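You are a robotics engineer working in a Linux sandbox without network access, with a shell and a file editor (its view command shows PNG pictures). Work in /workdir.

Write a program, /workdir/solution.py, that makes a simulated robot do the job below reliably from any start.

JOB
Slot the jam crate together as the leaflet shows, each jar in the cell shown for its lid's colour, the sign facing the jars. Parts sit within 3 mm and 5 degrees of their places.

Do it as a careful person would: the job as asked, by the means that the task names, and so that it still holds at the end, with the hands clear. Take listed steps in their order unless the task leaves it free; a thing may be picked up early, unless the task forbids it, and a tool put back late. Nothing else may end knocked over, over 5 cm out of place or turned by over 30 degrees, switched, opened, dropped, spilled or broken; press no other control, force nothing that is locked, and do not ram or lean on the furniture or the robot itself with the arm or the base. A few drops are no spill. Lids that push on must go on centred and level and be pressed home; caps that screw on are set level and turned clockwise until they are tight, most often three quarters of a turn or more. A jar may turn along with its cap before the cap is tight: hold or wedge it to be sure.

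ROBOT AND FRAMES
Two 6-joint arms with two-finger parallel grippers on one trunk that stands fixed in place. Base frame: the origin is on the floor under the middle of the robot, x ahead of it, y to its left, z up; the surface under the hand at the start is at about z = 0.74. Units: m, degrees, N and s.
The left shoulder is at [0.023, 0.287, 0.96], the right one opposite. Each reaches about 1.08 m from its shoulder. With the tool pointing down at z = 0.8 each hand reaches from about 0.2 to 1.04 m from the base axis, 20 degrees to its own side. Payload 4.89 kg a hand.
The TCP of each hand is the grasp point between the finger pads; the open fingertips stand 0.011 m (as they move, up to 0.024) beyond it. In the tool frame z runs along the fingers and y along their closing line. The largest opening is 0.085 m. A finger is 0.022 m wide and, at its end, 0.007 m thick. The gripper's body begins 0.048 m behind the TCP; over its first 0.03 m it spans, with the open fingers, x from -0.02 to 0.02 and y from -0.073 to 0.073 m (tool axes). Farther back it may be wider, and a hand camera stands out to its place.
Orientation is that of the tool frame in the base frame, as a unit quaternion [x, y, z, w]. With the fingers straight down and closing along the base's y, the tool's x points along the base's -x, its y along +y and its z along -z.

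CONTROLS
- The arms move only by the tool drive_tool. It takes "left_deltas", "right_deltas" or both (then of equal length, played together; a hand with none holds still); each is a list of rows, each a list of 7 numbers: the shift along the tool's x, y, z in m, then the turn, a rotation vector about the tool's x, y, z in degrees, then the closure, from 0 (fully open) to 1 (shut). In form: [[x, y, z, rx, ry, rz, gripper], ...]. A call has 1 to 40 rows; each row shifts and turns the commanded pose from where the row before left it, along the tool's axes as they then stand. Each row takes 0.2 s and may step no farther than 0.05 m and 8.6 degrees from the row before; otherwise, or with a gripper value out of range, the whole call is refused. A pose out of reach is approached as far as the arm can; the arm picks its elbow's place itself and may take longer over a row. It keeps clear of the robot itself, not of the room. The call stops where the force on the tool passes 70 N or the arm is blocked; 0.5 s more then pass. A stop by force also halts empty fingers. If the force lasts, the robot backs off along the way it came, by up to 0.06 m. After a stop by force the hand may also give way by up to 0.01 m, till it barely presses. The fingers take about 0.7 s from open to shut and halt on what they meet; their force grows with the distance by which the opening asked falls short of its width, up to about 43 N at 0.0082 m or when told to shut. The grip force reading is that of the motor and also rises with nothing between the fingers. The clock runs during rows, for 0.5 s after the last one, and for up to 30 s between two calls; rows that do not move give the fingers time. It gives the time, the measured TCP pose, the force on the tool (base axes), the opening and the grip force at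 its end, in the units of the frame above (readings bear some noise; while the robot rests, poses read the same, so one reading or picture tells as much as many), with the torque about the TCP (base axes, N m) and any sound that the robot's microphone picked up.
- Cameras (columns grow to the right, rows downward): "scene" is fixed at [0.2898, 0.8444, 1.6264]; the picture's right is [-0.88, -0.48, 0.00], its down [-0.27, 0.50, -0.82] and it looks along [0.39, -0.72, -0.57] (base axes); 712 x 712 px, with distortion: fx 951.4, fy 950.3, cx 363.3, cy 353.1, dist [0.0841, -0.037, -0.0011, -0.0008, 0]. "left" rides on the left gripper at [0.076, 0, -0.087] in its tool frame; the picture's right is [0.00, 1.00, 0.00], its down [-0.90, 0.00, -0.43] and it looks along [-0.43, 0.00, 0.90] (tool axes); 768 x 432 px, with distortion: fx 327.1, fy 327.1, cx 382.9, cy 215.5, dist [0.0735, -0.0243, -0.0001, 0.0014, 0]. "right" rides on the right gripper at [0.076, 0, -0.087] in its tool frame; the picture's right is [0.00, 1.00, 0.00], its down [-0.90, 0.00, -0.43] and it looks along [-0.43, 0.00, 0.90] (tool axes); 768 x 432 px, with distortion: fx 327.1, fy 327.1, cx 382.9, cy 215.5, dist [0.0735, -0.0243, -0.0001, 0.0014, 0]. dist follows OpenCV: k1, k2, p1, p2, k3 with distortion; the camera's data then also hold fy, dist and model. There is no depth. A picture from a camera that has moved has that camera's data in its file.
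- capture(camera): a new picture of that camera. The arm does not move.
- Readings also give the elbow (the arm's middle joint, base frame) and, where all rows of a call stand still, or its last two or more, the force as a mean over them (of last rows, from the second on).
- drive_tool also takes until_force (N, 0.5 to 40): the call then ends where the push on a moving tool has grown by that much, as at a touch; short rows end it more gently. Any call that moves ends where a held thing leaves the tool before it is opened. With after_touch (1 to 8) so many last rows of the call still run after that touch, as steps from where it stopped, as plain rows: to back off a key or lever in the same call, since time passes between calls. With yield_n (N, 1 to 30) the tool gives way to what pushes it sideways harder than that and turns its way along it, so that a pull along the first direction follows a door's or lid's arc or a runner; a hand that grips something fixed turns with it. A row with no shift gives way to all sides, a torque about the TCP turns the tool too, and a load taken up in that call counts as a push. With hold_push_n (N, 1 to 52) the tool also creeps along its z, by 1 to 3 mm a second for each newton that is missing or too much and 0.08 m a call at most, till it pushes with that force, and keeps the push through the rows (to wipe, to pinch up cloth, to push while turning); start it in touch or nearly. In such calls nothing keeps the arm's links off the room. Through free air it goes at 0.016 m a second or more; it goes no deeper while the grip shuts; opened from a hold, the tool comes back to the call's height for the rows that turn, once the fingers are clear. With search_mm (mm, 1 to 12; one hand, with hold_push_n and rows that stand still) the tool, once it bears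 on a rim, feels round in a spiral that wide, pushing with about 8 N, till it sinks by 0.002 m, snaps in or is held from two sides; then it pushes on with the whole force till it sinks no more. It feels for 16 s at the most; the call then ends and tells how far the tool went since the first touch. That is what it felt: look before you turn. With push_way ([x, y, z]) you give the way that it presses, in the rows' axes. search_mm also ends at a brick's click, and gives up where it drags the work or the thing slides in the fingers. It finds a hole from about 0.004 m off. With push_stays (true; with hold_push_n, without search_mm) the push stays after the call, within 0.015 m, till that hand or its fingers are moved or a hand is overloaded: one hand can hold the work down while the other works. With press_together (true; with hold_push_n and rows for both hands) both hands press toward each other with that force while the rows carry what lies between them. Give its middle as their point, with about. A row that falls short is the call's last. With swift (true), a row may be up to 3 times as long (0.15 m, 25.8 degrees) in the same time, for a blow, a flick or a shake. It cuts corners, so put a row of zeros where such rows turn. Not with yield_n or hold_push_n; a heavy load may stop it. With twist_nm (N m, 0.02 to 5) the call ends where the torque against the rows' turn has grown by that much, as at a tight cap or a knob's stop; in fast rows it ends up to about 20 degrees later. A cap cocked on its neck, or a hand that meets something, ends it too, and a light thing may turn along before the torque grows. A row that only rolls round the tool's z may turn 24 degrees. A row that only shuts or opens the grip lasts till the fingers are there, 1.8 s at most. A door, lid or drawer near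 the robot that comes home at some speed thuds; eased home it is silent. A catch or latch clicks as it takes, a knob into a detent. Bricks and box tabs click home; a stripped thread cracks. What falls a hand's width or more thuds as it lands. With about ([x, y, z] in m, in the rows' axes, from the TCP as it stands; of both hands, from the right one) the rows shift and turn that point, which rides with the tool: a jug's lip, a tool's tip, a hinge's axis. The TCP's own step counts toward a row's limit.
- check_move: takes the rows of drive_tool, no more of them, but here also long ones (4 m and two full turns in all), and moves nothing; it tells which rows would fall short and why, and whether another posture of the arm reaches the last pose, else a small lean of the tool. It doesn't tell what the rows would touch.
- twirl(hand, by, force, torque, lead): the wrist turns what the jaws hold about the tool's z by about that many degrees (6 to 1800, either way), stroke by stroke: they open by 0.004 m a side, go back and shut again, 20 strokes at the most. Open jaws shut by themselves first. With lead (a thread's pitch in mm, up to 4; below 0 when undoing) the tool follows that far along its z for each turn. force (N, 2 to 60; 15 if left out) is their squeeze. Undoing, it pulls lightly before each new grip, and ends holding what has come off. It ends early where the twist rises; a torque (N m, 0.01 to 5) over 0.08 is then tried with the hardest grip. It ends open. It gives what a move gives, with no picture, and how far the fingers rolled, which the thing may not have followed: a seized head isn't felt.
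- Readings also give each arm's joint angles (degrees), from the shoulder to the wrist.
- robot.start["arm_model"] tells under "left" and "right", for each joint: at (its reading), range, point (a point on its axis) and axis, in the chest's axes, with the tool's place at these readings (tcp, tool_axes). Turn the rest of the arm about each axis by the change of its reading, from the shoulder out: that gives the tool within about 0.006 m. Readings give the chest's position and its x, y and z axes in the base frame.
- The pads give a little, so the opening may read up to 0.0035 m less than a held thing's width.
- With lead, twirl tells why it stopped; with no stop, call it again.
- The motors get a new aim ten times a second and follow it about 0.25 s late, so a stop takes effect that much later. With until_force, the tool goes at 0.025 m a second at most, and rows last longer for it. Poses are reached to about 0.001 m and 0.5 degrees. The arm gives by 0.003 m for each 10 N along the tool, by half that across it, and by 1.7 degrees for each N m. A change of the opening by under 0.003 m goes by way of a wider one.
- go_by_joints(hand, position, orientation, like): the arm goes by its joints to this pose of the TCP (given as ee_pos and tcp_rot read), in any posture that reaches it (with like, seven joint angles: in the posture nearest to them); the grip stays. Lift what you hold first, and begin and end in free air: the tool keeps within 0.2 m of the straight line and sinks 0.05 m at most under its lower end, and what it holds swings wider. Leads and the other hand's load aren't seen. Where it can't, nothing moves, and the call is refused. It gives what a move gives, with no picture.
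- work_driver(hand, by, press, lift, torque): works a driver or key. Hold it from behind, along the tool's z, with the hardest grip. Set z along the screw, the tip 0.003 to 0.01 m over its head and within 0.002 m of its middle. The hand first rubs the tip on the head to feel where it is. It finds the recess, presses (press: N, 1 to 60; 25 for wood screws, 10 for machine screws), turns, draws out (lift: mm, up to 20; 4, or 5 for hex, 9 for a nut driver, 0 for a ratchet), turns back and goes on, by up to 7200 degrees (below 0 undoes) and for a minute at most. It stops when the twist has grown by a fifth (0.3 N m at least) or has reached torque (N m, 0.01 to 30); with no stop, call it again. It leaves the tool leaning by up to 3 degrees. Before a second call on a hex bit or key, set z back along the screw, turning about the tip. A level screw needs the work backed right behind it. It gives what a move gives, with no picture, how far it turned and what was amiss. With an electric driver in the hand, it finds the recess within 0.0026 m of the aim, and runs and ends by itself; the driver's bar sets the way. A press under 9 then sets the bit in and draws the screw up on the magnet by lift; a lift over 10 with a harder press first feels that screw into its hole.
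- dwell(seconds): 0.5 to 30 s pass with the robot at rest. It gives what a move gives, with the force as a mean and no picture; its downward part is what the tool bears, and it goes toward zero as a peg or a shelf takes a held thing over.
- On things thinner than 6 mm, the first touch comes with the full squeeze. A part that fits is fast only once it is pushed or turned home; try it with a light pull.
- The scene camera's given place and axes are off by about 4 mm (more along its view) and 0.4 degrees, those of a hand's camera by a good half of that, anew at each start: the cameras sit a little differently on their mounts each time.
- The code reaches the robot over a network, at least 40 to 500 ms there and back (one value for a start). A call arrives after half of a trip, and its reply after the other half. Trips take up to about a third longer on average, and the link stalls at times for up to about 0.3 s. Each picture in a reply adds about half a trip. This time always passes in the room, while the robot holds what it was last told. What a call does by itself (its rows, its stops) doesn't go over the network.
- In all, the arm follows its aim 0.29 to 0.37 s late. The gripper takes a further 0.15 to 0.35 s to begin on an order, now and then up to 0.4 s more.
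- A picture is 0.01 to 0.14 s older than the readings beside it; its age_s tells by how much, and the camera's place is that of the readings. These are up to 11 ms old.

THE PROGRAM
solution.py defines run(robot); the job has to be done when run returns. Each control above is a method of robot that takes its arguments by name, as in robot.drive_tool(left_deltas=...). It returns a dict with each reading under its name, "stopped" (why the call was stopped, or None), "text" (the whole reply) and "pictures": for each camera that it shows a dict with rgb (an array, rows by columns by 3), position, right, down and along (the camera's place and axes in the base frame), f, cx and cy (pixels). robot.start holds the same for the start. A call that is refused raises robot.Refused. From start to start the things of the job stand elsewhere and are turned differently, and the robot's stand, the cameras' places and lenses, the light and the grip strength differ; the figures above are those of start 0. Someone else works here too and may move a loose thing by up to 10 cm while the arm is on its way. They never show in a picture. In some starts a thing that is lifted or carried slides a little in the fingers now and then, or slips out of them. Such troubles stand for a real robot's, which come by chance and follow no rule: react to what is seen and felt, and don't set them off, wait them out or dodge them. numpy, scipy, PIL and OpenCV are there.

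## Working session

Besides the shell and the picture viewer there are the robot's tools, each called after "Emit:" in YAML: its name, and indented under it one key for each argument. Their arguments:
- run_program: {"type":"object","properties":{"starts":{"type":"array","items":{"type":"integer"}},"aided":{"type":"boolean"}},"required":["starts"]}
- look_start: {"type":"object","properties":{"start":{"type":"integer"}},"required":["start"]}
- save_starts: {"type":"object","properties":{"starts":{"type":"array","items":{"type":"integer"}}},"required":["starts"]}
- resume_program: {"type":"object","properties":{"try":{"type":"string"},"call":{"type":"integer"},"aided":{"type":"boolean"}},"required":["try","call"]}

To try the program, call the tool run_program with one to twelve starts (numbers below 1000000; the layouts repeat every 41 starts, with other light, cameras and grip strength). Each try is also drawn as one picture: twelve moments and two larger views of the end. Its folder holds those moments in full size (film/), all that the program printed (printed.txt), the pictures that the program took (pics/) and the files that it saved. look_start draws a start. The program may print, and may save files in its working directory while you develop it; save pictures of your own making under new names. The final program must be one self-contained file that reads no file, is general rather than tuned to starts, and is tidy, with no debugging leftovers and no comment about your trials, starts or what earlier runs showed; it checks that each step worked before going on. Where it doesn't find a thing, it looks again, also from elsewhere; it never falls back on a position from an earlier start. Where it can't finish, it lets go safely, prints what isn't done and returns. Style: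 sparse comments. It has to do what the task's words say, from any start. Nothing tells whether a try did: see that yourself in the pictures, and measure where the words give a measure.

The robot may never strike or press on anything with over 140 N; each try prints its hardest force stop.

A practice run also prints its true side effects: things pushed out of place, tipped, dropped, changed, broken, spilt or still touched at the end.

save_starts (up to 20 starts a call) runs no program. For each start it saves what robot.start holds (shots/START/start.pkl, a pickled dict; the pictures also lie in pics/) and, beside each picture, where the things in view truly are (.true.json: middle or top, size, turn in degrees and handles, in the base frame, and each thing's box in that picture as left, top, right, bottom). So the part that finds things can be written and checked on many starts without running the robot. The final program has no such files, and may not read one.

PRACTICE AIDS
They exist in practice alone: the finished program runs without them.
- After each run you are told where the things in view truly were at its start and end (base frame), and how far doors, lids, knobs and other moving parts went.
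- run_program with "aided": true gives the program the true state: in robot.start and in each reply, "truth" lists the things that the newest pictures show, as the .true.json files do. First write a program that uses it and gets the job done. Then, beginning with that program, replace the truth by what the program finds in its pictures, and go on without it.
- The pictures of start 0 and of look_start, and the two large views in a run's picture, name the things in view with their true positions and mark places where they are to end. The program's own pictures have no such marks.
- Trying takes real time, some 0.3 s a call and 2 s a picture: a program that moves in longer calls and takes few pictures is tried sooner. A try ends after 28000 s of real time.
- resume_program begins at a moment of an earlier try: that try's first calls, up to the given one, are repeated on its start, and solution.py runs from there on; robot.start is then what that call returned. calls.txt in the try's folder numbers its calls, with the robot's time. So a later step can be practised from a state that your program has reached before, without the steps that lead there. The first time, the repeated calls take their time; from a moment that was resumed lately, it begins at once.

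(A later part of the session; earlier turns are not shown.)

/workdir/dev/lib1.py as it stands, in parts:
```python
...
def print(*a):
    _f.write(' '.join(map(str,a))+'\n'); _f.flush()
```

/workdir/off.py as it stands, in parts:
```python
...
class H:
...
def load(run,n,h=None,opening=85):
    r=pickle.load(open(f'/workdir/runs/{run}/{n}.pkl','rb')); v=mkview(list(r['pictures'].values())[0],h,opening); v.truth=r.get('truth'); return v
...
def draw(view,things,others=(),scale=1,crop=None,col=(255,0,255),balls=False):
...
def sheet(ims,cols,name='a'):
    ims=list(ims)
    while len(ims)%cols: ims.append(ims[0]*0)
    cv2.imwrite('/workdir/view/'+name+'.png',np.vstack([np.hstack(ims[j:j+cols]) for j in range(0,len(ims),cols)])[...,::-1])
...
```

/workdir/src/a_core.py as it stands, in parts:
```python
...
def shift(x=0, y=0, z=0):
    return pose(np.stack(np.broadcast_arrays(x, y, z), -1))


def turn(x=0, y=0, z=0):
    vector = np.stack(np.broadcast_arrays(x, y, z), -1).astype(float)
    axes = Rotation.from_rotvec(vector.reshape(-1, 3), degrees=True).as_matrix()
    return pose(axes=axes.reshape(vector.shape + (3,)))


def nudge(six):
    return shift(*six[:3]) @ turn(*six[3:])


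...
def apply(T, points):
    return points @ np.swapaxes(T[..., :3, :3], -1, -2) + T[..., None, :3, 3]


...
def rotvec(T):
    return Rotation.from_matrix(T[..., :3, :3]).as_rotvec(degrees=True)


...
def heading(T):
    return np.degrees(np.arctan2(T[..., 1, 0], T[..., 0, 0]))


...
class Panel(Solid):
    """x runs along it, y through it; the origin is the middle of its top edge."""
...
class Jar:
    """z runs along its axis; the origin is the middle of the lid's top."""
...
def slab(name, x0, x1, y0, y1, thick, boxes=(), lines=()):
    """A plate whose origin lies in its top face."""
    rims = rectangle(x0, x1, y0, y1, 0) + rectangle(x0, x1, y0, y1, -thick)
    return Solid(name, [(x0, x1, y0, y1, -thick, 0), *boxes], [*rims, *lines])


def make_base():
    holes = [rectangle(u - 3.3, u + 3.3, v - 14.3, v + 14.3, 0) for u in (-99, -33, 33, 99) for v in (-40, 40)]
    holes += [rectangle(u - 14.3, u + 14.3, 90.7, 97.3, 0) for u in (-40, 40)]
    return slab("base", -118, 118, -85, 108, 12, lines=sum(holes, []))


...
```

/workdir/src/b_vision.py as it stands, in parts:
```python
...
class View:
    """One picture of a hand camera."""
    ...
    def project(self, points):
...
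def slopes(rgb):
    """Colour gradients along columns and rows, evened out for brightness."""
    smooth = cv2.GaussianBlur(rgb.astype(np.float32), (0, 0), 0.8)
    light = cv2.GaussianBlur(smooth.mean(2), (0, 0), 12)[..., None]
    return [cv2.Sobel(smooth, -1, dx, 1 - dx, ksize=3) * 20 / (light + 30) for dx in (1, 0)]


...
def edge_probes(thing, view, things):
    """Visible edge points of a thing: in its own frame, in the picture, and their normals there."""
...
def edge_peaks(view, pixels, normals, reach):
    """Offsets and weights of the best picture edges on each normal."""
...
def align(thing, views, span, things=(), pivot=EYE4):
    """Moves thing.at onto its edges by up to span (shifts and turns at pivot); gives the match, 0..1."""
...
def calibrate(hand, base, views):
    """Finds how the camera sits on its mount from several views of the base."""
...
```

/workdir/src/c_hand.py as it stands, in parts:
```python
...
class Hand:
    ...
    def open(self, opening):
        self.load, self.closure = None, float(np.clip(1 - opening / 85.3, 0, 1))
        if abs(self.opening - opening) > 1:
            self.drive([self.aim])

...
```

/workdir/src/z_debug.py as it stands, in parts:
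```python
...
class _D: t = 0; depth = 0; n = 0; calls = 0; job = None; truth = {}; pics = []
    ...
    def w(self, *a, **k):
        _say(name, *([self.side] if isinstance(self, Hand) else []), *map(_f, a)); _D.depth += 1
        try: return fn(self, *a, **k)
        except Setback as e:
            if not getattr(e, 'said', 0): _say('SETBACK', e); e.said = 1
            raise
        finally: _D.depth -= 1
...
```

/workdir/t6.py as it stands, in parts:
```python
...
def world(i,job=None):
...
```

Emit:
run_program:
  starts: [4]
  aided: true

```text
start 4: the program ran to its end; ended at 931 s after 442 calls; force stops 0; side effects: none; picture: runs/009_start4/film.png
truly, at the start (base frame, m): jam crate base middle [0.846, -0.02, 0.746], turned -101.0 degrees; crate end middle [0.674, 0.25, 0.773], turned -90.0 degrees; short divider middle [0.746, 0.25, 0.773], turned -90.0 degrees; short divider middle [0.782, 0.25, 0.773], turned -90.0 degrees; crate end middle [0.71, 0.25, 0.773], turned -90.0 degrees; crate side middle [0.818, 0.25, 0.768], turned -90.0 degrees; long divider middle [0.89, 0.25, 0.768], turned -90.0 degrees; crate side middle [0.854, 0.25, 0.768], turned -90.0 degrees; crate sign middle [0.926, 0.25, 0.817], turned -90.0 degrees; strawberry taster jar middle [0.775, -0.279, 0.786], turned -86.0 degrees; apricot taster jar middle [0.805, -0.437, 0.786], turned -117.0 degrees; lemon curd taster jar middle [0.916, -0.548, 0.778], turned -25.0 degrees; gooseberry taster jar middle [0.664, -0.303, 0.778], turned 19.0 degrees; bilberry taster jar middle [0.69, -0.439, 0.782], turned 109.0 degrees; damson taster jar middle [0.681, -0.213, 0.778], turned 38.0 degrees; crate panel stand middle [0.8, 0.25, 0.753], turned -90.0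 degrees
truly, at the end (base frame, m): jam crate base middle [0.763, -0.025, 0.746], turned -101.0 degrees; crate end middle [0.769, 0.074, 0.766], turned -11.0 degrees; short divider middle [0.745, -0.055, 0.766], turned -11.0 degrees; short divider middle [0.784, 0.25, 0.773], turned 90.0 degrees; crate end middle [0.733, -0.12, 0.766], turned -11.0 degrees; crate side middle [0.82, 0.25, 0.768], turned -90.0 degrees; long divider middle [0.892, 0.25, 0.768], turned -90.0 degrees; crate side middle [0.856, 0.25, 0.768], turned -90.0 degrees; crate sign middle [0.928, 0.249, 0.817], turned -90.0 degrees; strawberry taster jar middle [0.775, -0.279, 0.786], turned -86.0 degrees; apricot taster jar middle [0.805, -0.437, 0.786], turned -117.0 degrees; lemon curd taster jar middle [0.916, -0.548, 0.778], turned -25.0 degrees; gooseberry taster jar middle [0.664, -0.303, 0.778], turned 19.0 degrees; bilberry taster jar middle [0.69, -0.439, 0.782], turned 109.0 degrees; damson taster jar middle [0.681, -0.213, 0.778], turned 38.0 degrees; crate panel stand middle [0.802, 0.25, 0.753], turned -90.0 degrees
Not finished: the short divider could not be put in place (the base is not where it was)
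t 929.6 pics 151 setbacks 6
```

```bash
cd /workdir; cut -c1-170 runs/009_start4/log.txt | head -100
```

```text
   0    0.0 survey
   5   18.0  tune left hand
  15   47.7   calib True [-0.8  0.3 -1.8] [0.11, 0.19, -0.29] [834.5 -18.1 752. ] -101.23 [np.float64(0.84), np.float64(0.79), np.float64(0.8), np.float64(0.84), np.float
  15   47.7     sight rack [v0,v1] q0.72 [-0.5 -0.5  0. ] [0.  0.  0.4] @ [800.3 249.2 748. ] tilt 0.0
  17   52.9     sight rack [v7] q0.72 [-0.3  0.2  0. ] [0. 0. 0.] @ [800.5 249.5 748. ] tilt 0.0
  24   72.2  tune right hand
  34  103.4   calib True [ 2.  -1.3  2.8] [-0.23, 0.07, 0.1] [834.5 -17.  752. ] -101.52 [np.float64(0.77), np.float64(0.74), np.float64(0.72), np.float64(0.75), np.float
  34  103.4 bring end base A(2, 4, 4) fn
  34  103.4  step end base A(2, 4, 4) False fn
  34  103.4   watch left hand <[854.2  80.  792. ] [  0.    0.  -11.5]>
  35  113.2   pick left hand end <[  0.   0. -11.] [  0. 180.   0.]> 6.00
  38  120.3       sight rack [v16] q0.75 [ 0.1 -0.3  0. ] [ 0.  0. -0.] @ [800.2 249.4 748. ] tilt 0.0
  38  120.3       confirm end [v16] q0.71 [ 0.1  0.  -0.4] [ 0.  0. -0.] @ [674.2 249.3 798.6] tilt 0.0
  40  125.9       drive left 9 {'until_force': 6} [674.2 248.8 788.4] F [0.1, -0.2, 0.0] w 0.0201 
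  41  125.9       confirm end [v17] q0.62 [ 0.1  0.1 -0.1] [ 0.   0.  -0.1] @ [674.3 249.2 798.5] tilt 0.0
  43  130.8   place left hand base <[-99.   0.  40.] [ 0.  0. 90.]>
  46  136.3       check_hold end [v18,v19] q0.56 [-0.5 -0.  -2.3] [0.  0.7 0. ] @ [854.5  80.2 837.5] tilt 0.5
  46  136.3       check_hold end [v18,v19] q0.56 [-0.3 -0.  -2.3] [0.  0.7 0. ] @ [854.3  80.3 837.5] tilt 0.4
  46  136.3       sight base [v18] q0.73 [0.9 0.9 0. ] [0.  0.  0.3] @ [835.2 -18.1 752. ] tilt 0.0
  47  140.6       drive left 6 {'until_force': 5} [855.1  79.7 797.4] F [-0.2, 1.1, -0.5] w 0.0057 
  50  142.0       check_hold end [v20,v21] q0.58 [ 0. -0.  0.] [ 0.  -0.2 -0. ] @ [854.5  79.1 808.1] tilt 0.5
  50  142.0       check_hold end [v20,v21] q0.58 [ 0.2  0.  -0. ] [ 0.  -0.3 -0. ] @ [854.3  79.2 808.1] tilt 0.6
  50  142.0       sight base [v20] q0.75 [ 0.1 -0.1  0. ] [0. 0. 0.] @ [835.1 -18.2 752. ] tilt 0.0
  52  149.0       drive left 14 {'until_force': 5} [855.   78.7 781.2] F [0.6, -0.5, 1.8] w 0.0057 stopped in row 14 (left hand): the force on the tool changed by as muc
  53  151.8       drive left 6 {'until_force': 10} [854.9  78.9 781.2] F [-0.4, -0.6, 1.7] w 0.0057 stopped in row 6 (left hand): the force on the tool changed by as much
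  54  153.2   drag left hand <[754.5 -17.  752. ] [  -0.    -0.  -101.5]>
  55  157.9       drive left 17 {'until_force': 20} [773.9  79.8 781.6] F [1.4, -0.1, 2.6] w 0.0057 
  55  157.9   release left hand base <[773.7  79.4 792. ] [  0.    0.  -11.2]>
  59  162.6       sight base [v22,v23] q0.63 [0.1 1.1 0. ] [0.  0.  0.7] @ [755.5 -18.  752. ] tilt 0.0
  59  162.6       confirm end [v22,v23] q0.64 [-0.4 -0.1  2.2] [-0.9 -0.2  0.5] @ [773.3  79.4 794.2] tilt 0.9
  59  162.6 bring end base A(2, 4, 4) None
  59  162.6  step end base A(2, 4, 4) False None
  59  162.6   watch left hand <[ 737.3 -115.3  792. ] [  0.    0.  -10.6]>
  60  167.9   pick left hand end <[  0.   0. -11.] [  0. 180.   0.]> 6.00
  63  175.2       sight rack [v24] q0.74 [0.1 0.2 0. ] [0. 0. 0.] @ [800.4 249.3 748. ] tilt 0.0
  63  175.2       confirm end [v24] q0.72 [ 0.   0.1 -0.4] [0.  0.  0.1] @ [710.4 249.2 798.6] tilt 0.0
  65  180.9       drive left 9 {'until_force': 6} [708.6 248.4 786.5] F [1.3, 0.4, 0.6] w 0.0203 
  66  180.9       confirm end [v25] q0.65 [ 0.  -0.1 -0. ] [ 0.   0.  -0.1] @ [710.3 249.2 798.6] tilt 0.0
  68  185.5   place left hand base <[99.  0. 40.] [ 0.  0. 90.]>
  71  191.6       check_hold end [v26,v27] q0.55 [-0.5 -0.  -1.9] [-0.  -0.1  0. ] @ [ 736.3 -116.7  835.4] tilt 0.5
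  71  191.6       check_hold end [v26,v27] q0.55 [-0.6 -0.  -1.9] [-0.  -0.1  0. ] @ [ 736.4 -116.7  835.4] tilt 0.5
  71  191.6       sight base [v26] q0.72 [-0.2 -0.   0. ] [0.  0.  0.4] @ [755.5 -17.7 752. ] tilt 0.0
  72  196.0       drive left 6 {'until_force': 5} [ 736.6 -116.7  793.5] F [-0.7, -0.1, 0.5] w 0.0061 
  75  197.6       check_hold end [v28,v29] q0.52 [-0.1 -0.  -0.2] [-0.   0.5  0. ] @ [ 738.4 -115.4  807.9] tilt 0.6
  75  197.6       check_hold end [v28,v29] q0.52 [-0.1  0.  -0.2] [-0.   0.5  0. ] @ [ 738.4 -115.4  807.9] tilt 0.6
  75  197.6       sight base [v28] q0.69 [0.4 0.2 0. ] [ 0.  0. -0.] @ [755.6 -18.2 752. ] tilt 0.0
  77  205.0       drive left 14 {'until_force': 5} [ 738.  -115.4  779.7] F [-0.1, -1.0, 0.8] w 0.0061 stopped in row 14 (left hand): the force on the tool changed by as 
  78  207.6       drive left 6 {'until_force': 10} [ 738.2 -115.5  779.6] F [0.0, 0.1, 1.4] w 0.0061 stopped in row 6 (left hand): the force on the tool changed by as muc
  79  209.0   release left hand base <[ 738.  -115.6  792. ] [ -0.   -0.  -10.2]>
  83  213.1       sight base [v30,v31] q0.44 [-2.   0.3  0. ] [ 0.   0.  -0.4] @ [756.2 -16.3 752. ] tilt 0.0
  83  213.1       confirm end [v30,v31] q0.65 [-0.  -0.2  1.8] [-0.   0.1 -0.1] @ [ 738.  -115.8  793.8] tilt 0.1
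  83  213.1  step end base A(2, 4, 4) False None
  83  213.1   watch left hand <[ 738.  -113.6  792. ] [  0.    0.  -10.6]>
  83  213.1   pick left hand end <[  0.   0. -11.] [  0. 180.   0.]> 6.00
  86  219.2       sight base [v32] q0.48 [-0.3 -0.3  0. ] [ 0.  0. -0.] @ [755.9 -15.9 752. ] tilt 0.0
  86  219.2       confirm end [v32] q0.76 [-0.3 -0.  -1.4] [-0. -0.  0.] @ [ 737.4 -115.4  792.5] tilt 0.1
  88  224.7       drive left 9 {'until_force': 6} [ 737.2 -115.   781.4] F [-0.3, -0.1, -0.1] w 0.0198 
  89  224.7       confirm end [v33] q0.63 [ 0.  -0.1  0.2] [ 0. -0.  0.] @ [ 737.4 -115.5  792.6] tilt 0.1
  91  229.3   place left hand base <[99.  0. 40.] [ 0.  0. 90.]>
  94  231.8       check_hold end [v34,v35] q0.49 [-0.5  0.  -0.7] [0. 0. 0.] @ [ 738.3 -113.3  834.9] tilt 0.2
  94  231.8       check_hold end [v34,v35] q0.49 [-0.4 -0.  -0.7] [ 0. -0. -0.] @ [ 738.2 -113.3  834.9] tilt 0.1
  94  231.8       sight base [v34] q0.70 [2.3 0.  0. ] [0.  0.  0.4] @ [755.5 -18.2 752. ] tilt 0.0
  95  236.1       drive left 6 {'until_force': 5} [ 736.8 -115.3  796.8] F [0.1, 0.2, -0.8] w 0.006 
  98  237.5       check_hold end [v36,v37] q0.59 [-0.2  0.  -0.3] [0.  0.1 0. ] @ [ 737.5 -115.6  808.1] tilt 0.2
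  98  237.5       check_hold end [v36,v37] q0.59 [-0.3 -0.  -0.3] [0.  0.1 0. ] @ [ 737.7 -115.6  808.1] tilt 0.2
  98  237.5       sight base [v36] q0.73 [-0.3 -0.1  0. ] [ 0.   0.  -0.1] @ [755.5 -17.9 752. ] tilt 0.0
 100  244.9       drive left 14 {'until_force': 5} [ 737.  -115.2  780.9] F [0.8, -0.3, 0.9] w 0.006 stopped in row 14 (left hand): the force on the tool changed by as mu
 101  247.3       drive left 6 {'until_force': 10} [ 737.  -115.3  780.9] F [0.3, -0.5, 0.9] w 0.006 stopped in row 6 (left hand): the force on the tool changed by as muc
 102  248.7   release left hand base <[ 737.9 -115.3  792. ] [  0.    0.  -10.2]>
 106  252.8       sight base [v38,v39] q0.43 [-1.8  0.3  0. ] [ 0.   0.  -0.3] @ [756.1 -16.1 752. ] tilt 0.0
 106  252.8       confirm end [v38,v39] q0.67 [-0.2 -0.3  1.6] [ 0.   0.1 -0.1] @ [ 737.6 -115.5  793.6] tilt 0.1
 106  252.8  step end base A(2, 4, 4) False None
 106  252.8   watch left hand <[ 738.  -113.5  792. ] [  0.    0.  -10.5]>
 106  252.8   pick left hand end <[  0.   0. -11.] [  0. 180.   0.]> 6.00
 109  259.2       sight base [v40] q0.48 [ 0.1 -0.4  0. ] [ 0.  0. -0.] @ [755.7 -16.2 752. ] tilt 0.0
 109  259.2       confirm end [v40] q0.77 [-0.1  0.  -1.4] [0. 0. 0.] @ [ 737.1 -115.5  792.2] tilt 0.1
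 111  264.7       drive left 9 {'until_force': 6} [ 736.7 -115.   782. ] F [0.3, -0.4, -0.8] w 0.02 
 112  264.7       confirm end [v41] q0.67 [-0.  -0.  -0.1] [0. 0. 0.] @ [ 737.1 -115.5  792.1] tilt 0.1
 114  269.4   place left hand base <[99.  0. 40.] [ 0.  0. 90.]>
 117  271.9       check_hold end [v42,v43] q0.57 [-0.7 -0.  -1.4] [-0.   0.1  0. ] @ [ 738.2 -113.7  836.4] tilt 0.3
 117  271.9       check_hold end [v42,v43] q0.57 [-0.8 -0.  -1.4] [-0.   0.2  0. ] @ [ 738.3 -113.7  836.4] tilt 0.3
 117  271.9       sight base [v42] q0.70 [1.7 0.1 0. ] [0.  0.  0.3] @ [755.5 -17.9 752. ] tilt 0.0
 118  276.3       drive left 6 {'until_force': 5} [ 736.8 -115.   798. ] F [-0.3, 0.5, -1.2] w 0.0061 
 121  277.7       check_hold end [v44,v45] q0.58 [-0.2  0.   0. ] [ 0. -0.  0.] @ [ 737.9 -115.2  808.3] tilt 0.2
 121  277.7       check_hold end [v44,v45] q0.58 [-0.3  0.   0. ] [ 0. -0.  0.] @ [ 738.1 -115.3  808.3] tilt 0.2
 121  277.7       sight base [v44] q0.74 [ 0.  -0.1  0. ] [0. 0. 0.] @ [755.4 -17.9 752. ] tilt 0.0
 123  284.8       drive left 14 {'until_force': 5} [ 736.7 -115.3  782.1] F [0.7, -0.6, 0.9] w 0.0061 stopped in row 14 (left hand): the force on the tool changed by as m
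 124  287.2       drive left 6 {'until_force': 10} [ 736.7 -115.3  782.1] F [1.7, -0.5, -0.9] w 0.0061 stopped in row 6 (left hand): the force on the tool changed by as m
 125  288.6   release left hand base <[ 737.9 -115.3  792. ] [  0.    0.  -10.2]>
 129  292.7       sight base [v46,v47] q0.43 [-1.7  0.5  0. ] [ 0.   0.  -0.4] @ [756.2 -16.3 752. ] tilt 0.0
 129  292.7       confirm end [v46,v47] q0.66 [-0.3 -0.4  1.9] [ 0.   0.1 -0.1] @ [ 737.5 -115.7  793.9] tilt 0.1
 129  292.7  step end base A(2, 4, 4) False None
 129  292.7   watch left hand <[ 738.  -113.6  792. ] [  0.    0.  -10.6]>
 129  292.7   pick left hand end <[  0.   0. -11.] [  0. 180.   0.]> 6.00
 132  298.6       sight base [v48] q0.50 [-0.3 -0.2  0. ] [0. 0. 0.] @ [756. -16. 752.] tilt 0.0
 132  298.6       confirm end [v48] q0.76 [-0.2 -0.  -1.7] [-0. -0. -0.] @ [ 737.2 -115.4  792.2] tilt 0.1
 134  304.3       drive left 9 {'until_force': 6} [ 736.4 -115.5  780.7] F [-0.2, 0.1, -0.5] w 0.02 
 135  304.3       confirm end [v49] q0.65 [-0.1  0.  -0.3] [0. 0. 0.] @ [ 737.  -115.4  791.9] tilt 0.1
 137  309.0   place left hand base <[99.  0. 40.] [ 0.  0. 90.]>
 140  311.4       check_hold end [v50,v51] q0.61 [-0.7 -0.  -1.6] [0.  0.1 0. ] @ [ 738.5 -113.8  836.7] tilt 0.2
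```

```bash
cd /workdir; cat >> off.py <<'E'
def rdir(run): return sorted(glob.glob(f'/workdir/runs/{run}*'))[-1]
def lv(run,n,h=None):
    d=pickle.load(open(f'{rdir(run)}/v{n}.pkl','rb')); v=View.__new__(View); v.__dict__.update(d)
    v.rgb=cv2.imdecode(d['png'],1); v.slopes=slopes(v.rgb)
    if h is None: h=H(); h.mount=d['mount']
    v.hand=h; return v
def things_of(v,lost=False):
    out=[]
    for n,k,at,l in v.world:
        if at is None or (l and not lost): continue
        t={'base':make_base,'rack':make_rack,'board':lambda:slab("board",-130,130,-90,90,8)}.get(n,lambda:Jar(n.split()[0]) if k=='jar' else Panel(n,k))()
        t.at=at; t.lost=False; out.append(t)
    return out
E
cat > t7.py <<'E'
from off import *
run=sys.argv[1]
for ids in (range(2,7),range(11,16)):
    h=H(); vs=[lv(run,n,h) for n in ids]; b=make_base(); b.at=vs[0].world[0][2]
    print(calibrate(h,b,vs),h.mount[:3,3],rotvec(h.mount),b.at[:3,3],heading(b.at)); a=b.at
    for v in vs:
        b.at=a; q=align(b,[v],(3,3,3,0,0,1)); print(v.side,v.at[:3,3],v.at[:3,2],round(q,2),(b.at-a)[:3,3],round(heading(b.at)-heading(a),2))
    b.at=a
    ims=[draw(v,[b]) for v in vs]
    if ids[0]==2: L=ims
sheet(L[:3]+ims[:3],2)
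print([t for t in vs[0].truth if 'base' in t['name']])
E
python t7.py 009; sed -n 1,16p runs/009_start4/calls.txt | cut -c1-200
```

```text
True [-0.76  0.32 -1.82] [ 0.11  0.19 -0.29] [834.54 -18.15 752.  ] -101.22555913472854
left [ 779.75    4.97 1037.76] [ 0.13 -0.22 -0.97] 0.85 [ 0.19  0.01 -0.39] 0.01
left [834.13 -15.53 953.85] [-0.08 -0.14 -0.99] 0.81 [ 0.   -0.06 -0.32] -0.0
left [765.26  30.62 935.2 ] [ 0.45 -0.32 -0.83] 0.81 [ 0.08  0.07 -0.04] 0.05
left [834.43 -20.82 953.55] [ 0.05  0.16 -0.99] 0.86 [ 0.19 -0.   -0.3 ] -0.01
left [ 787.31   16.59 1038.17] [ 0.25  0.   -0.97] 0.84 [ 0.14 -0.   -0.27] -0.01
True [ 2.02 -1.25  2.8 ] [-0.23  0.07  0.1 ] [834.48 -17.01 752.  ] -101.52116473967662
right [ 835.47  -12.74 1039.22] [ 0.05 -0.16 -0.99] 0.77 [ 0.01  0.05 -0.35] -0.0
right [834.76 -13.73 948.92] [ 0.08 -0.15 -0.99] 0.74 [0.04 0.02 0.03] 0.03
right [781.34 -39.33 941.23] [ 0.39  0.17 -0.9 ] 0.72 [ 0.03  0.04 -0.01] -0.08
right [834.33 -20.98 949.33] [-0.08  0.14 -0.99] 0.76 [0.05 0.1  0.06] 0.03
right [ 835.23  -22.28 1039.73] [-0.09  0.14 -0.99] 0.76 [-0.05  0.03  0.08] 0.02
[{'name': 'jam crate base', 'centre': [0.846, -0.02, 0.746], 'size': [0.236, 0.193, 0.012], 'yaw': -101.0, 'tilt': 0, 'foot_top_z': [0.74, 0.752]}]
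1 4.4 s drive_tool
2 7.9 s drive_tool
3 8.4 s capture
4 18.0 s drive_tool
5 18.6 s capture
6 26.1 s drive_tool
7 26.6 s capture
8 29.7 s drive_tool
9 30.4 s capture
10 36.3 s drive_tool
11 37.0 s capture
12 43.9 s drive_tool
13 44.5 s capture
14 47.7 s drive_tool
15 48.3 s capture
16 52.9 s drive_tool
```

View /workdir/view/a.png

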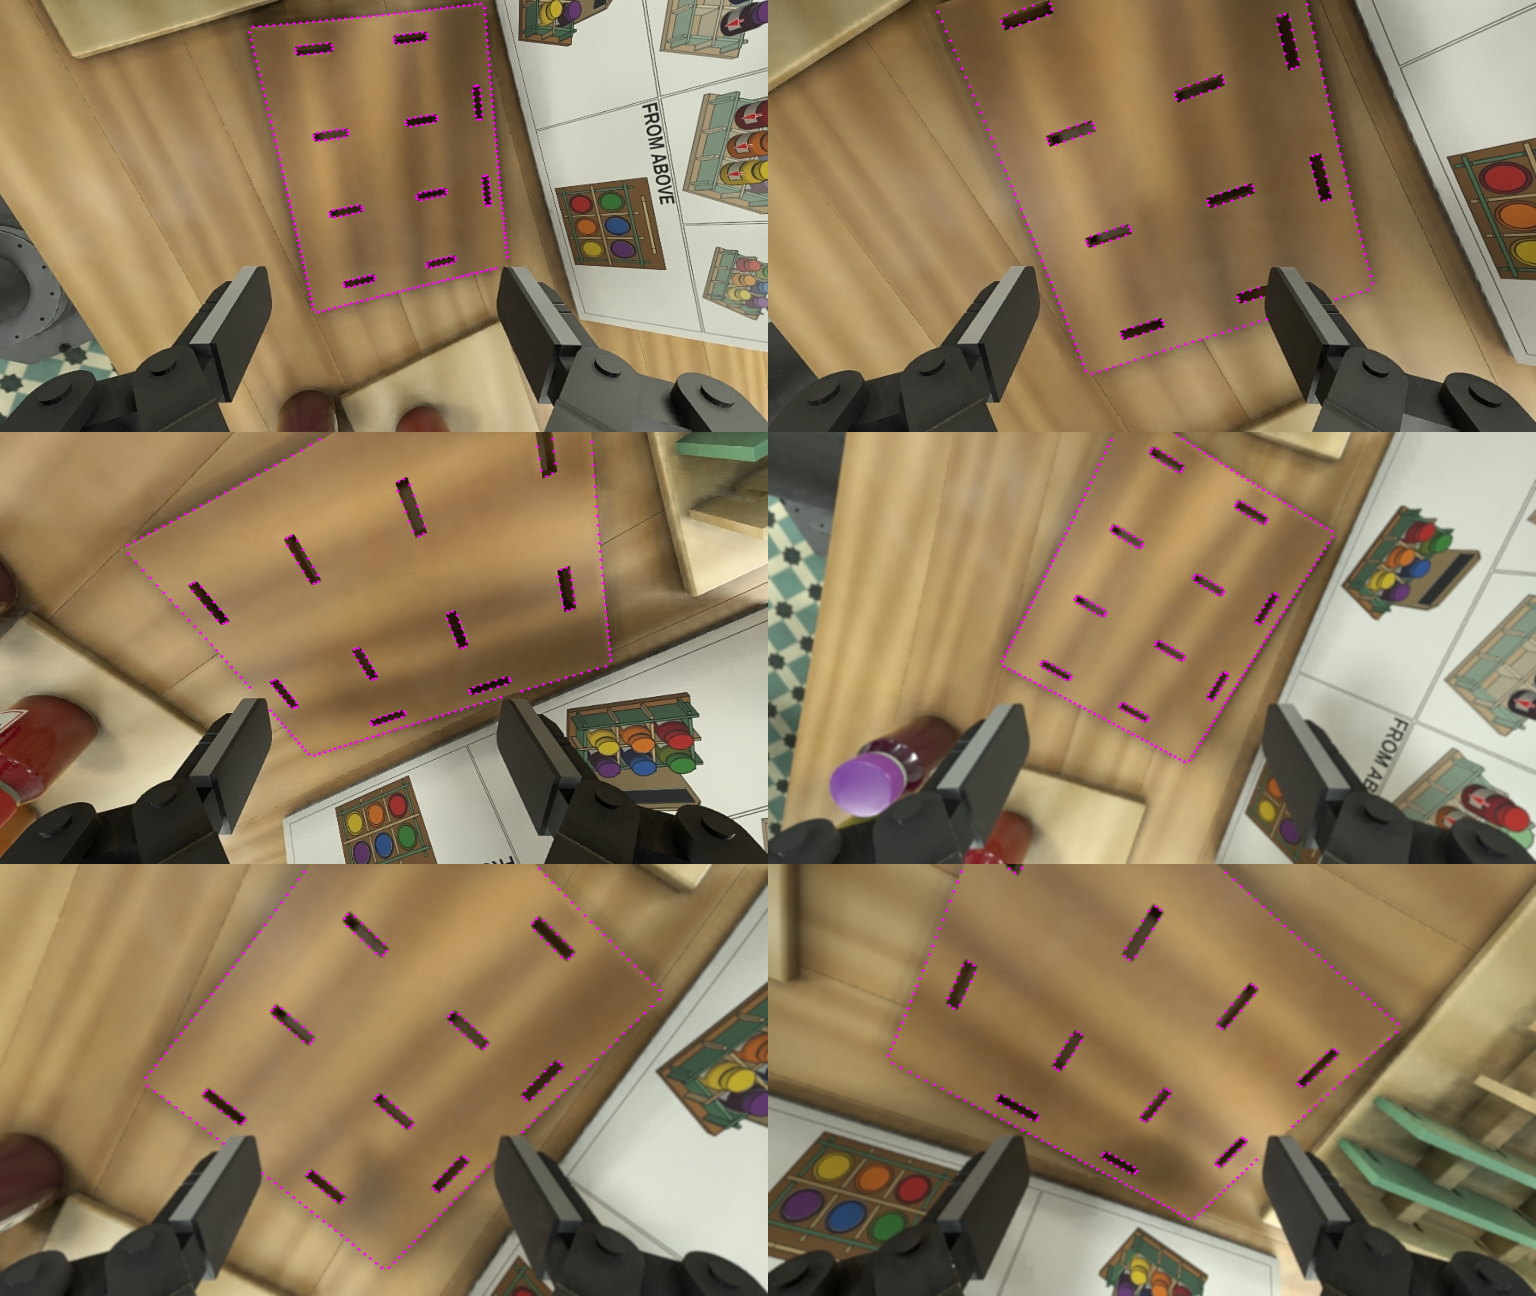

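```bash
cd /workdir; cat > t8.py <<'E'
from off import *
run='009'
def joint(ids,extra=False):
    hs={'left':H(),'right':H()}; vs=[]
    for n in ids:
        v=lv(run,n); hs[v.side].mount=v.mount if n>15 else hs[v.side].mount; v.hand=hs[v.side]; vs.append(v)
    b=make_base(); first=shift(834.5,-18,752)@turn(z=-101.3); S=[]
    for v in vs:
        b.at=first; oth=[t for t in things_of(v) if t.name!='base'] if v.n>15 else []
        align(b,[v],(6,6,4,0,0,2),oth)
        p,px,n=edge_probes(b,v,oth); o,w=edge_peaks(v,px,n,2); g=(w[:,0]>.6)&(abs(p[:,0])<110)&(abs(p[:,1]-10)<92); S.append((v,p[g],(px+o[:,:1]*n)[g],n[g]))
    def res(x,split=False):
        hs['left'].mount=nudge(x[:6]); hs['right'].mount=nudge(x[6:12]); T=first@nudge([x[12],x[13],0,0,0,x[14]])
        TR=nudge(x[15:21]*extra)@T
        r=[((v.project(apply(T if v.side=='left' else TR,p))-s)*n).sum(1) for v,p,s,n in S]
        return r if split else np.concatenate(r+[x[:3]/8,x[3:6],x[6:9]/8,x[9:12],x[15:18]/8,x[18:21]*3])
    f=least_squares(res,np.zeros(21),loss='cauchy',f_scale=.3); x=f.x
    print(list(ids),extra,round(f.cost,2),'\n',x[:6],x[6:12],x[12:15],x[15:]*extra,'\n',np.array([np.median(abs(r)) for r in res(x,True)]),[len(r) for r in res(x,True)])
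    cov=np.linalg.inv(f.jac.T@f.jac)*.2**2; print(' sd',np.sqrt(np.diag(cov))[:15])
joint([*range(2,7),*range(11,16)])
joint([*range(2,7),*range(11,16)],True)
joint([0,1,*range(2,16),18,19,20,21])
joint([0,1,*range(2,16),18,19,20,21],True)
E
python t8.py
```

```text
[2, 3, 4, 5, 6, 11, 12, 13, 14, 15] False 70.11 
 [-0.65  0.25 -1.82  0.1   0.17 -0.21] [-0.84 -0.3   2.1   0.01  0.68  0.08] [ 0.02  0.04 -0.02] [0. 0. 0. 0. 0. 0.] 
 [0.09 0.25 0.1  0.23 0.09 1.34 0.96 0.41 2.11 0.34] [140, 120, 134, 110, 140, 140, 126, 129, 115, 140]
 sd [0.07 0.07 0.03 0.01 0.02 0.06 0.12 0.11 0.06 0.03 0.03 0.06 0.01 0.01 0.06]
[2, 3, 4, 5, 6, 11, 12, 13, 14, 15] True 24.82 
 [-0.76  0.32 -1.83  0.11  0.18 -0.24] [ 2.   -1.31  2.99 -0.24  0.1  -0.11] [0.13 0.07 0.02] [-0.64  1.32  0.5  -0.01  0.05 -0.02] 
 [0.1  0.17 0.14 0.13 0.07 0.22 0.18 0.29 0.2  0.21] [140, 120, 134, 110, 140, 140, 126, 129, 115, 140]
 sd [0.06 0.05 0.03 0.01 0.02 0.06 0.07 0.08 0.13 0.02 0.02 0.08 0.01 0.02 0.07]
[0, 1, 2, 3, 4, 5, 6, 7, 8, 9, 10, 11, 12, 13, 14, 15, 18, 19, 20, 21] False 98.88 
 [-0.78  0.19 -1.95  0.09  0.21 -0.28] [ 1.02 -0.98  3.04 -0.22  0.13 -0.15] [-0.    0.16  0.06] [0. 0. 0. 0. 0. 0.] 
 [0.1  0.13 0.1  0.26 0.14 0.3  0.13 0.34 0.14 0.3  0.17 0.66 0.55 0.59 2.74 1.74 0.15 0.39 0.27 0.3 ] [138, 140, 140, 119, 134, 110, 140, 15, 127, 123, 129, 140, 126, 129, 115, 140, 89, 118, 66, 104]
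 sd [0.02 0.04 0.02 0.01 0.   0.01 0.04 0.05 0.04 0.01 0.01 0.01 0.01 0.01 0.01]
[0, 1, 2, 3, 4, 5, 6, 7, 8, 9, 10, 11, 12, 13, 14, 15, 18, 19, 20, 21] True 50.89 
 [-0.83  0.24 -1.94  0.09  0.2  -0.25] [ 1.9  -1.26  2.98 -0.23  0.13 -0.13] [0.12 0.12 0.04] [-0.7   1.21  0.55 -0.01  0.05 -0.01] 
 [0.11 0.14 0.1  0.14 0.14 0.16 0.07 0.43 0.16 0.28 0.16 0.21 0.19 0.29 0.2  0.21 0.16 0.38 0.24 0.34] [138, 140, 140, 119, 134, 110, 140, 15, 127, 123, 129, 140, 126, 129, 115, 140, 89, 118, 66, 104]
 sd [0.02 0.03 0.02 0.01 0.   0.01 0.03 0.05 0.09 0.01 0.01 0.01 0.01 0.01 0.01]
```

```bash
cd /workdir; grep -n -B7 SETBACK runs/009_start4/log.txt | cut -c1-170 | head -60; tail -3 runs/009_start4/log.txt
```

```text
229- 283  579.5       check_hold short divider [v98,v99] q0.62 [-0.5 -0.  -1.2] [-0.   0.1 -0. ] @ [759.3  13.  836.2] tilt 0.4
230- 283  579.5       sight base [v98] q0.44 [2.2 0.1 0. ] [0.  0.  0.1] @ [753. -20. 752.] tilt 0.0
231- 284  583.9       drive left 6 {'until_force': 5} [758.2  11.  796.7] F [0.3, 1.2, 0.1] w 0.0061 
232- 287  585.4       check_hold short divider [v100,v101] q0.53 [-0.2 -0.  -0. ] [-0.   0.1  0. ] @ [759.4  12.4 808.1] tilt 0.2
233- 287  585.4       check_hold short divider [v100,v101] q0.53 [-0.1 -0.  -0. ] [-0.   0.1  0. ] @ [759.3  12.4 808.1] tilt 0.2
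234- 287  585.4       sight base [v100] q0.39 [-0.1 -0.3  0. ] [ 0.   0.  -0.3] @ [752.7 -19.8 752. ] tilt 0.0
235- 287  585.4       sight base [v100] q0.39 [-0.2 -0.2  0. ] [ 0.   0.  -0.2] @ [752.8 -19.8 752. ] tilt 0.0
236: 287  585.4    SETBACK the base is not where it was
--
284- 337  691.1       check_hold short divider [v115,v116] q0.60 [-0.8 -0.  -0.2] [ 0.   0.1 -0. ] @ [759.1  11.  835.1] tilt 0.3
285- 337  691.1       sight base [v115] q0.42 [ 1.  -0.2  0. ] [0. 0. 0.] @ [751.8 -21.5 752. ] tilt 0.0
286- 338  695.6       drive left 6 {'until_force': 5} [755.8  11.6 797. ] F [0.4, 0.0, 0.0] w 0.0059 
287- 341  697.2       check_hold short divider [v117,v118] q0.56 [-0.3 -0.  -0.3] [ 0.  0. -0.] @ [758.   11.3 808. ] tilt 0.2
288- 341  697.2       check_hold short divider [v117,v118] q0.56 [-0.4 -0.  -0.3] [ 0.  0. -0.] @ [758.1  11.3 808. ] tilt 0.2
289- 341  697.2       sight base [v117] q0.39 [-0.4  0.   0. ] [ 0.  0. -0.] @ [752.  -21.1 752. ] tilt 0.0
290- 341  697.2       sight base [v117] q0.39 [-0.4  0.1  0. ] [ 0.  0. -0.] @ [752.  -21.1 752. ] tilt 0.0
291: 341  697.2    SETBACK the base is not where it was
--
314- 364  752.4       check_hold short divider [v124,v125] q0.57 [-0.8 -0.  -0.8] [0.  1.5 0. ] @ [759.7   9.  836.7] tilt 1.4
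315- 364  752.4       sight base [v124] q0.44 [ 0.  -0.2  0. ] [ 0.  0. -0.] @ [751.6 -21.5 752. ] tilt 0.0
316- 365  756.9       drive left 6 {'until_force': 5} [759.2   9.4 798.6] F [0.4, -0.6, -0.4] w 0.0057 
317- 368  758.4       check_hold short divider [v126,v127] q0.56 [ 0.  -0.   0.3] [ 0.   0.1 -0. ] @ [757.8  11.1 808.2] tilt 0.1
318- 368  758.4       check_hold short divider [v126,v127] q0.56 [ 0.  -0.   0.3] [0.  0.1 0. ] @ [757.8  11.1 808.2] tilt 0.1
319- 368  758.4       sight base [v126] q0.38 [-0.4  0.1  0. ] [ 0.   0.  -0.1] @ [751.8 -21.1 752. ] tilt 0.0
320- 368  758.4       sight base [v126] q0.38 [-0.4  0.1  0. ] [ 0.   0.  -0.1] @ [751.8 -21.1 752. ] tilt 0.0
321: 368  758.4    SETBACK the base is not where it was
--
344- 391  814.6       check_hold short divider [v133,v134] q0.62 [-1.2 -0.  -2.1] [ 0.  -0.3  0. ] @ [757.6  10.5 835.7] tilt 0.3
345- 391  814.6       sight base [v133] q0.42 [-0.2 -0.1  0. ] [ 0.  0. -0.] @ [751.6 -21.3 752. ] tilt 0.0
346- 392  819.1       drive left 6 {'until_force': 5} [756.5  10.9 794. ] F [-0.5, -0.1, 0.5] w 0.0061 
347- 395  820.6       check_hold short divider [v135,v136] q0.52 [ 0.5 -0.   0.4] [0.  0.1 0. ] @ [757.1  10.7 807.2] tilt 0.3
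348- 395  820.6       check_hold short divider [v135,v136] q0.51 [0.5 0.  0.4] [-0.   0.1  0. ] @ [757.1  10.7 807.2] tilt 0.3
349- 395  820.6       sight base [v135] q0.39 [-0.1  0.3  0. ] [0. 0. 0.] @ [751.9 -21.3 752. ] tilt 0.0
350- 395  820.6       sight base [v135] q0.39 [-0.1  0.3  0. ] [0. 0. 0.] @ [751.9 -21.3 752. ] tilt 0.0
351: 395  820.6    SETBACK the base is not where it was
--
384- 427  896.5        drive left 13 {'hold_push_n': 4} [756.9  13.2 793.4] F [-0.6, -1.8, 4.1] w 0.0062 
385- 428  901.5        drive left 19 {'hold_push_n': 4} [756.8   9.6 791.4] F [1.9, 0.6, 2.2] w 0.0062 
386- 429  903.4       drive left 10 {'until_force': 5} [757.1   9.5 791.2] F [1.9, 1.1, 0.1] w 0.0062 stopped in row 4 (left hand): the force on the tool changed by as mu
387- 431  903.4       check_hold short divider [v146,v147] q0.48 [0.6 0.  0.1] [ 0.  0. -0.] @ [758.    9.3 802.6] tilt 0.2
388- 431  903.4       check_hold short divider [v146,v147] q0.48 [0.7 0.  0.1] [0. 0. 0.] @ [758.    9.3 802.6] tilt 0.2
389- 431  903.4       sight base [v146] q0.38 [ 0.2 -0.2  0. ] [ 0.  0. -0.] @ [751.8 -21.3 752. ] tilt 0.0
390- 431  903.4       sight base [v146] q0.38 [ 0.3 -0.2  0. ] [0. 0. 0.] @ [751.8 -21.3 752. ] tilt 0.0
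391: 431  903.4    SETBACK the base is not where it was
--
398- 436  916.6       check_hold short divider [v149] q0.29 [0.7 0.  0.1] [-0.   0.2 -0. ] @ [783.6 249.2 821.9] tilt 0.3
399- 436  916.6       check_hold short divider [v149] q0.36 [ 1.3  0.  10.9] [-0.   0.7  0. ] @ [783.6 248.7 811.1] tilt 0.7
400- 436  916.6       sight rack [v149] q0.66 [0.3 0.4 0. ] [ 0.  0. -0.] @ [802.1 249.1 748. ] tilt 0.0
401- 438  924.0       drive left 18 {'until_force': 5} [784.  250.  796.6] F [-0.8, -0.5, -0.1] w 0.0062 
402- 439  925.6   release left hand rack <[784.1 249.1 799. ] [-0.   0.  89.9]>
403- 442  929.6       sight rack [v150] q0.71 [-0.4 -0.2  0. ] [0. 0. 0.] @ [801.9 249.5 748. ] tilt 0.0
404- 442  929.6       confirm short divider [v150] q0.80 [ 0.4 -0.2  0.9] [-0.7  0.6 -0.2] @ [784.3 249.5 799.9] tilt 1.0
405: 442  929.6  SETBACK the short divider could not be put in place (the base is not where it was)
 442  929.6       confirm short divider [v150] q0.80 [ 0.4 -0.2  0.9] [-0.7  0.6 -0.2] @ [784.3 249.5 799.9] tilt 1.0
 442  929.6  SETBACK the short divider could not be put in place (the base is not where it was)
 442  929.6 END cpu 46 pics 151
```

```bash
cd /workdir; cat > sv.py <<'E'
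from off import *
run=sys.argv[1]; ims=[]; sc=float(os.environ.get('SC',1))
for n in sys.argv[2:]:
    raw=n.endswith('r'); v=lv(run,int(n.rstrip('r'))); T=[] if raw else things_of(v)
    im=draw(v,T,scale=sc); cv2.putText(im,n,(5,20),0,.7,(255,255,0),2); ims.append(im)
sheet(ims,2 if sc<=1 else 1)
E
python sv.py 009 149 146 147 26
```

```text
(no output)
```

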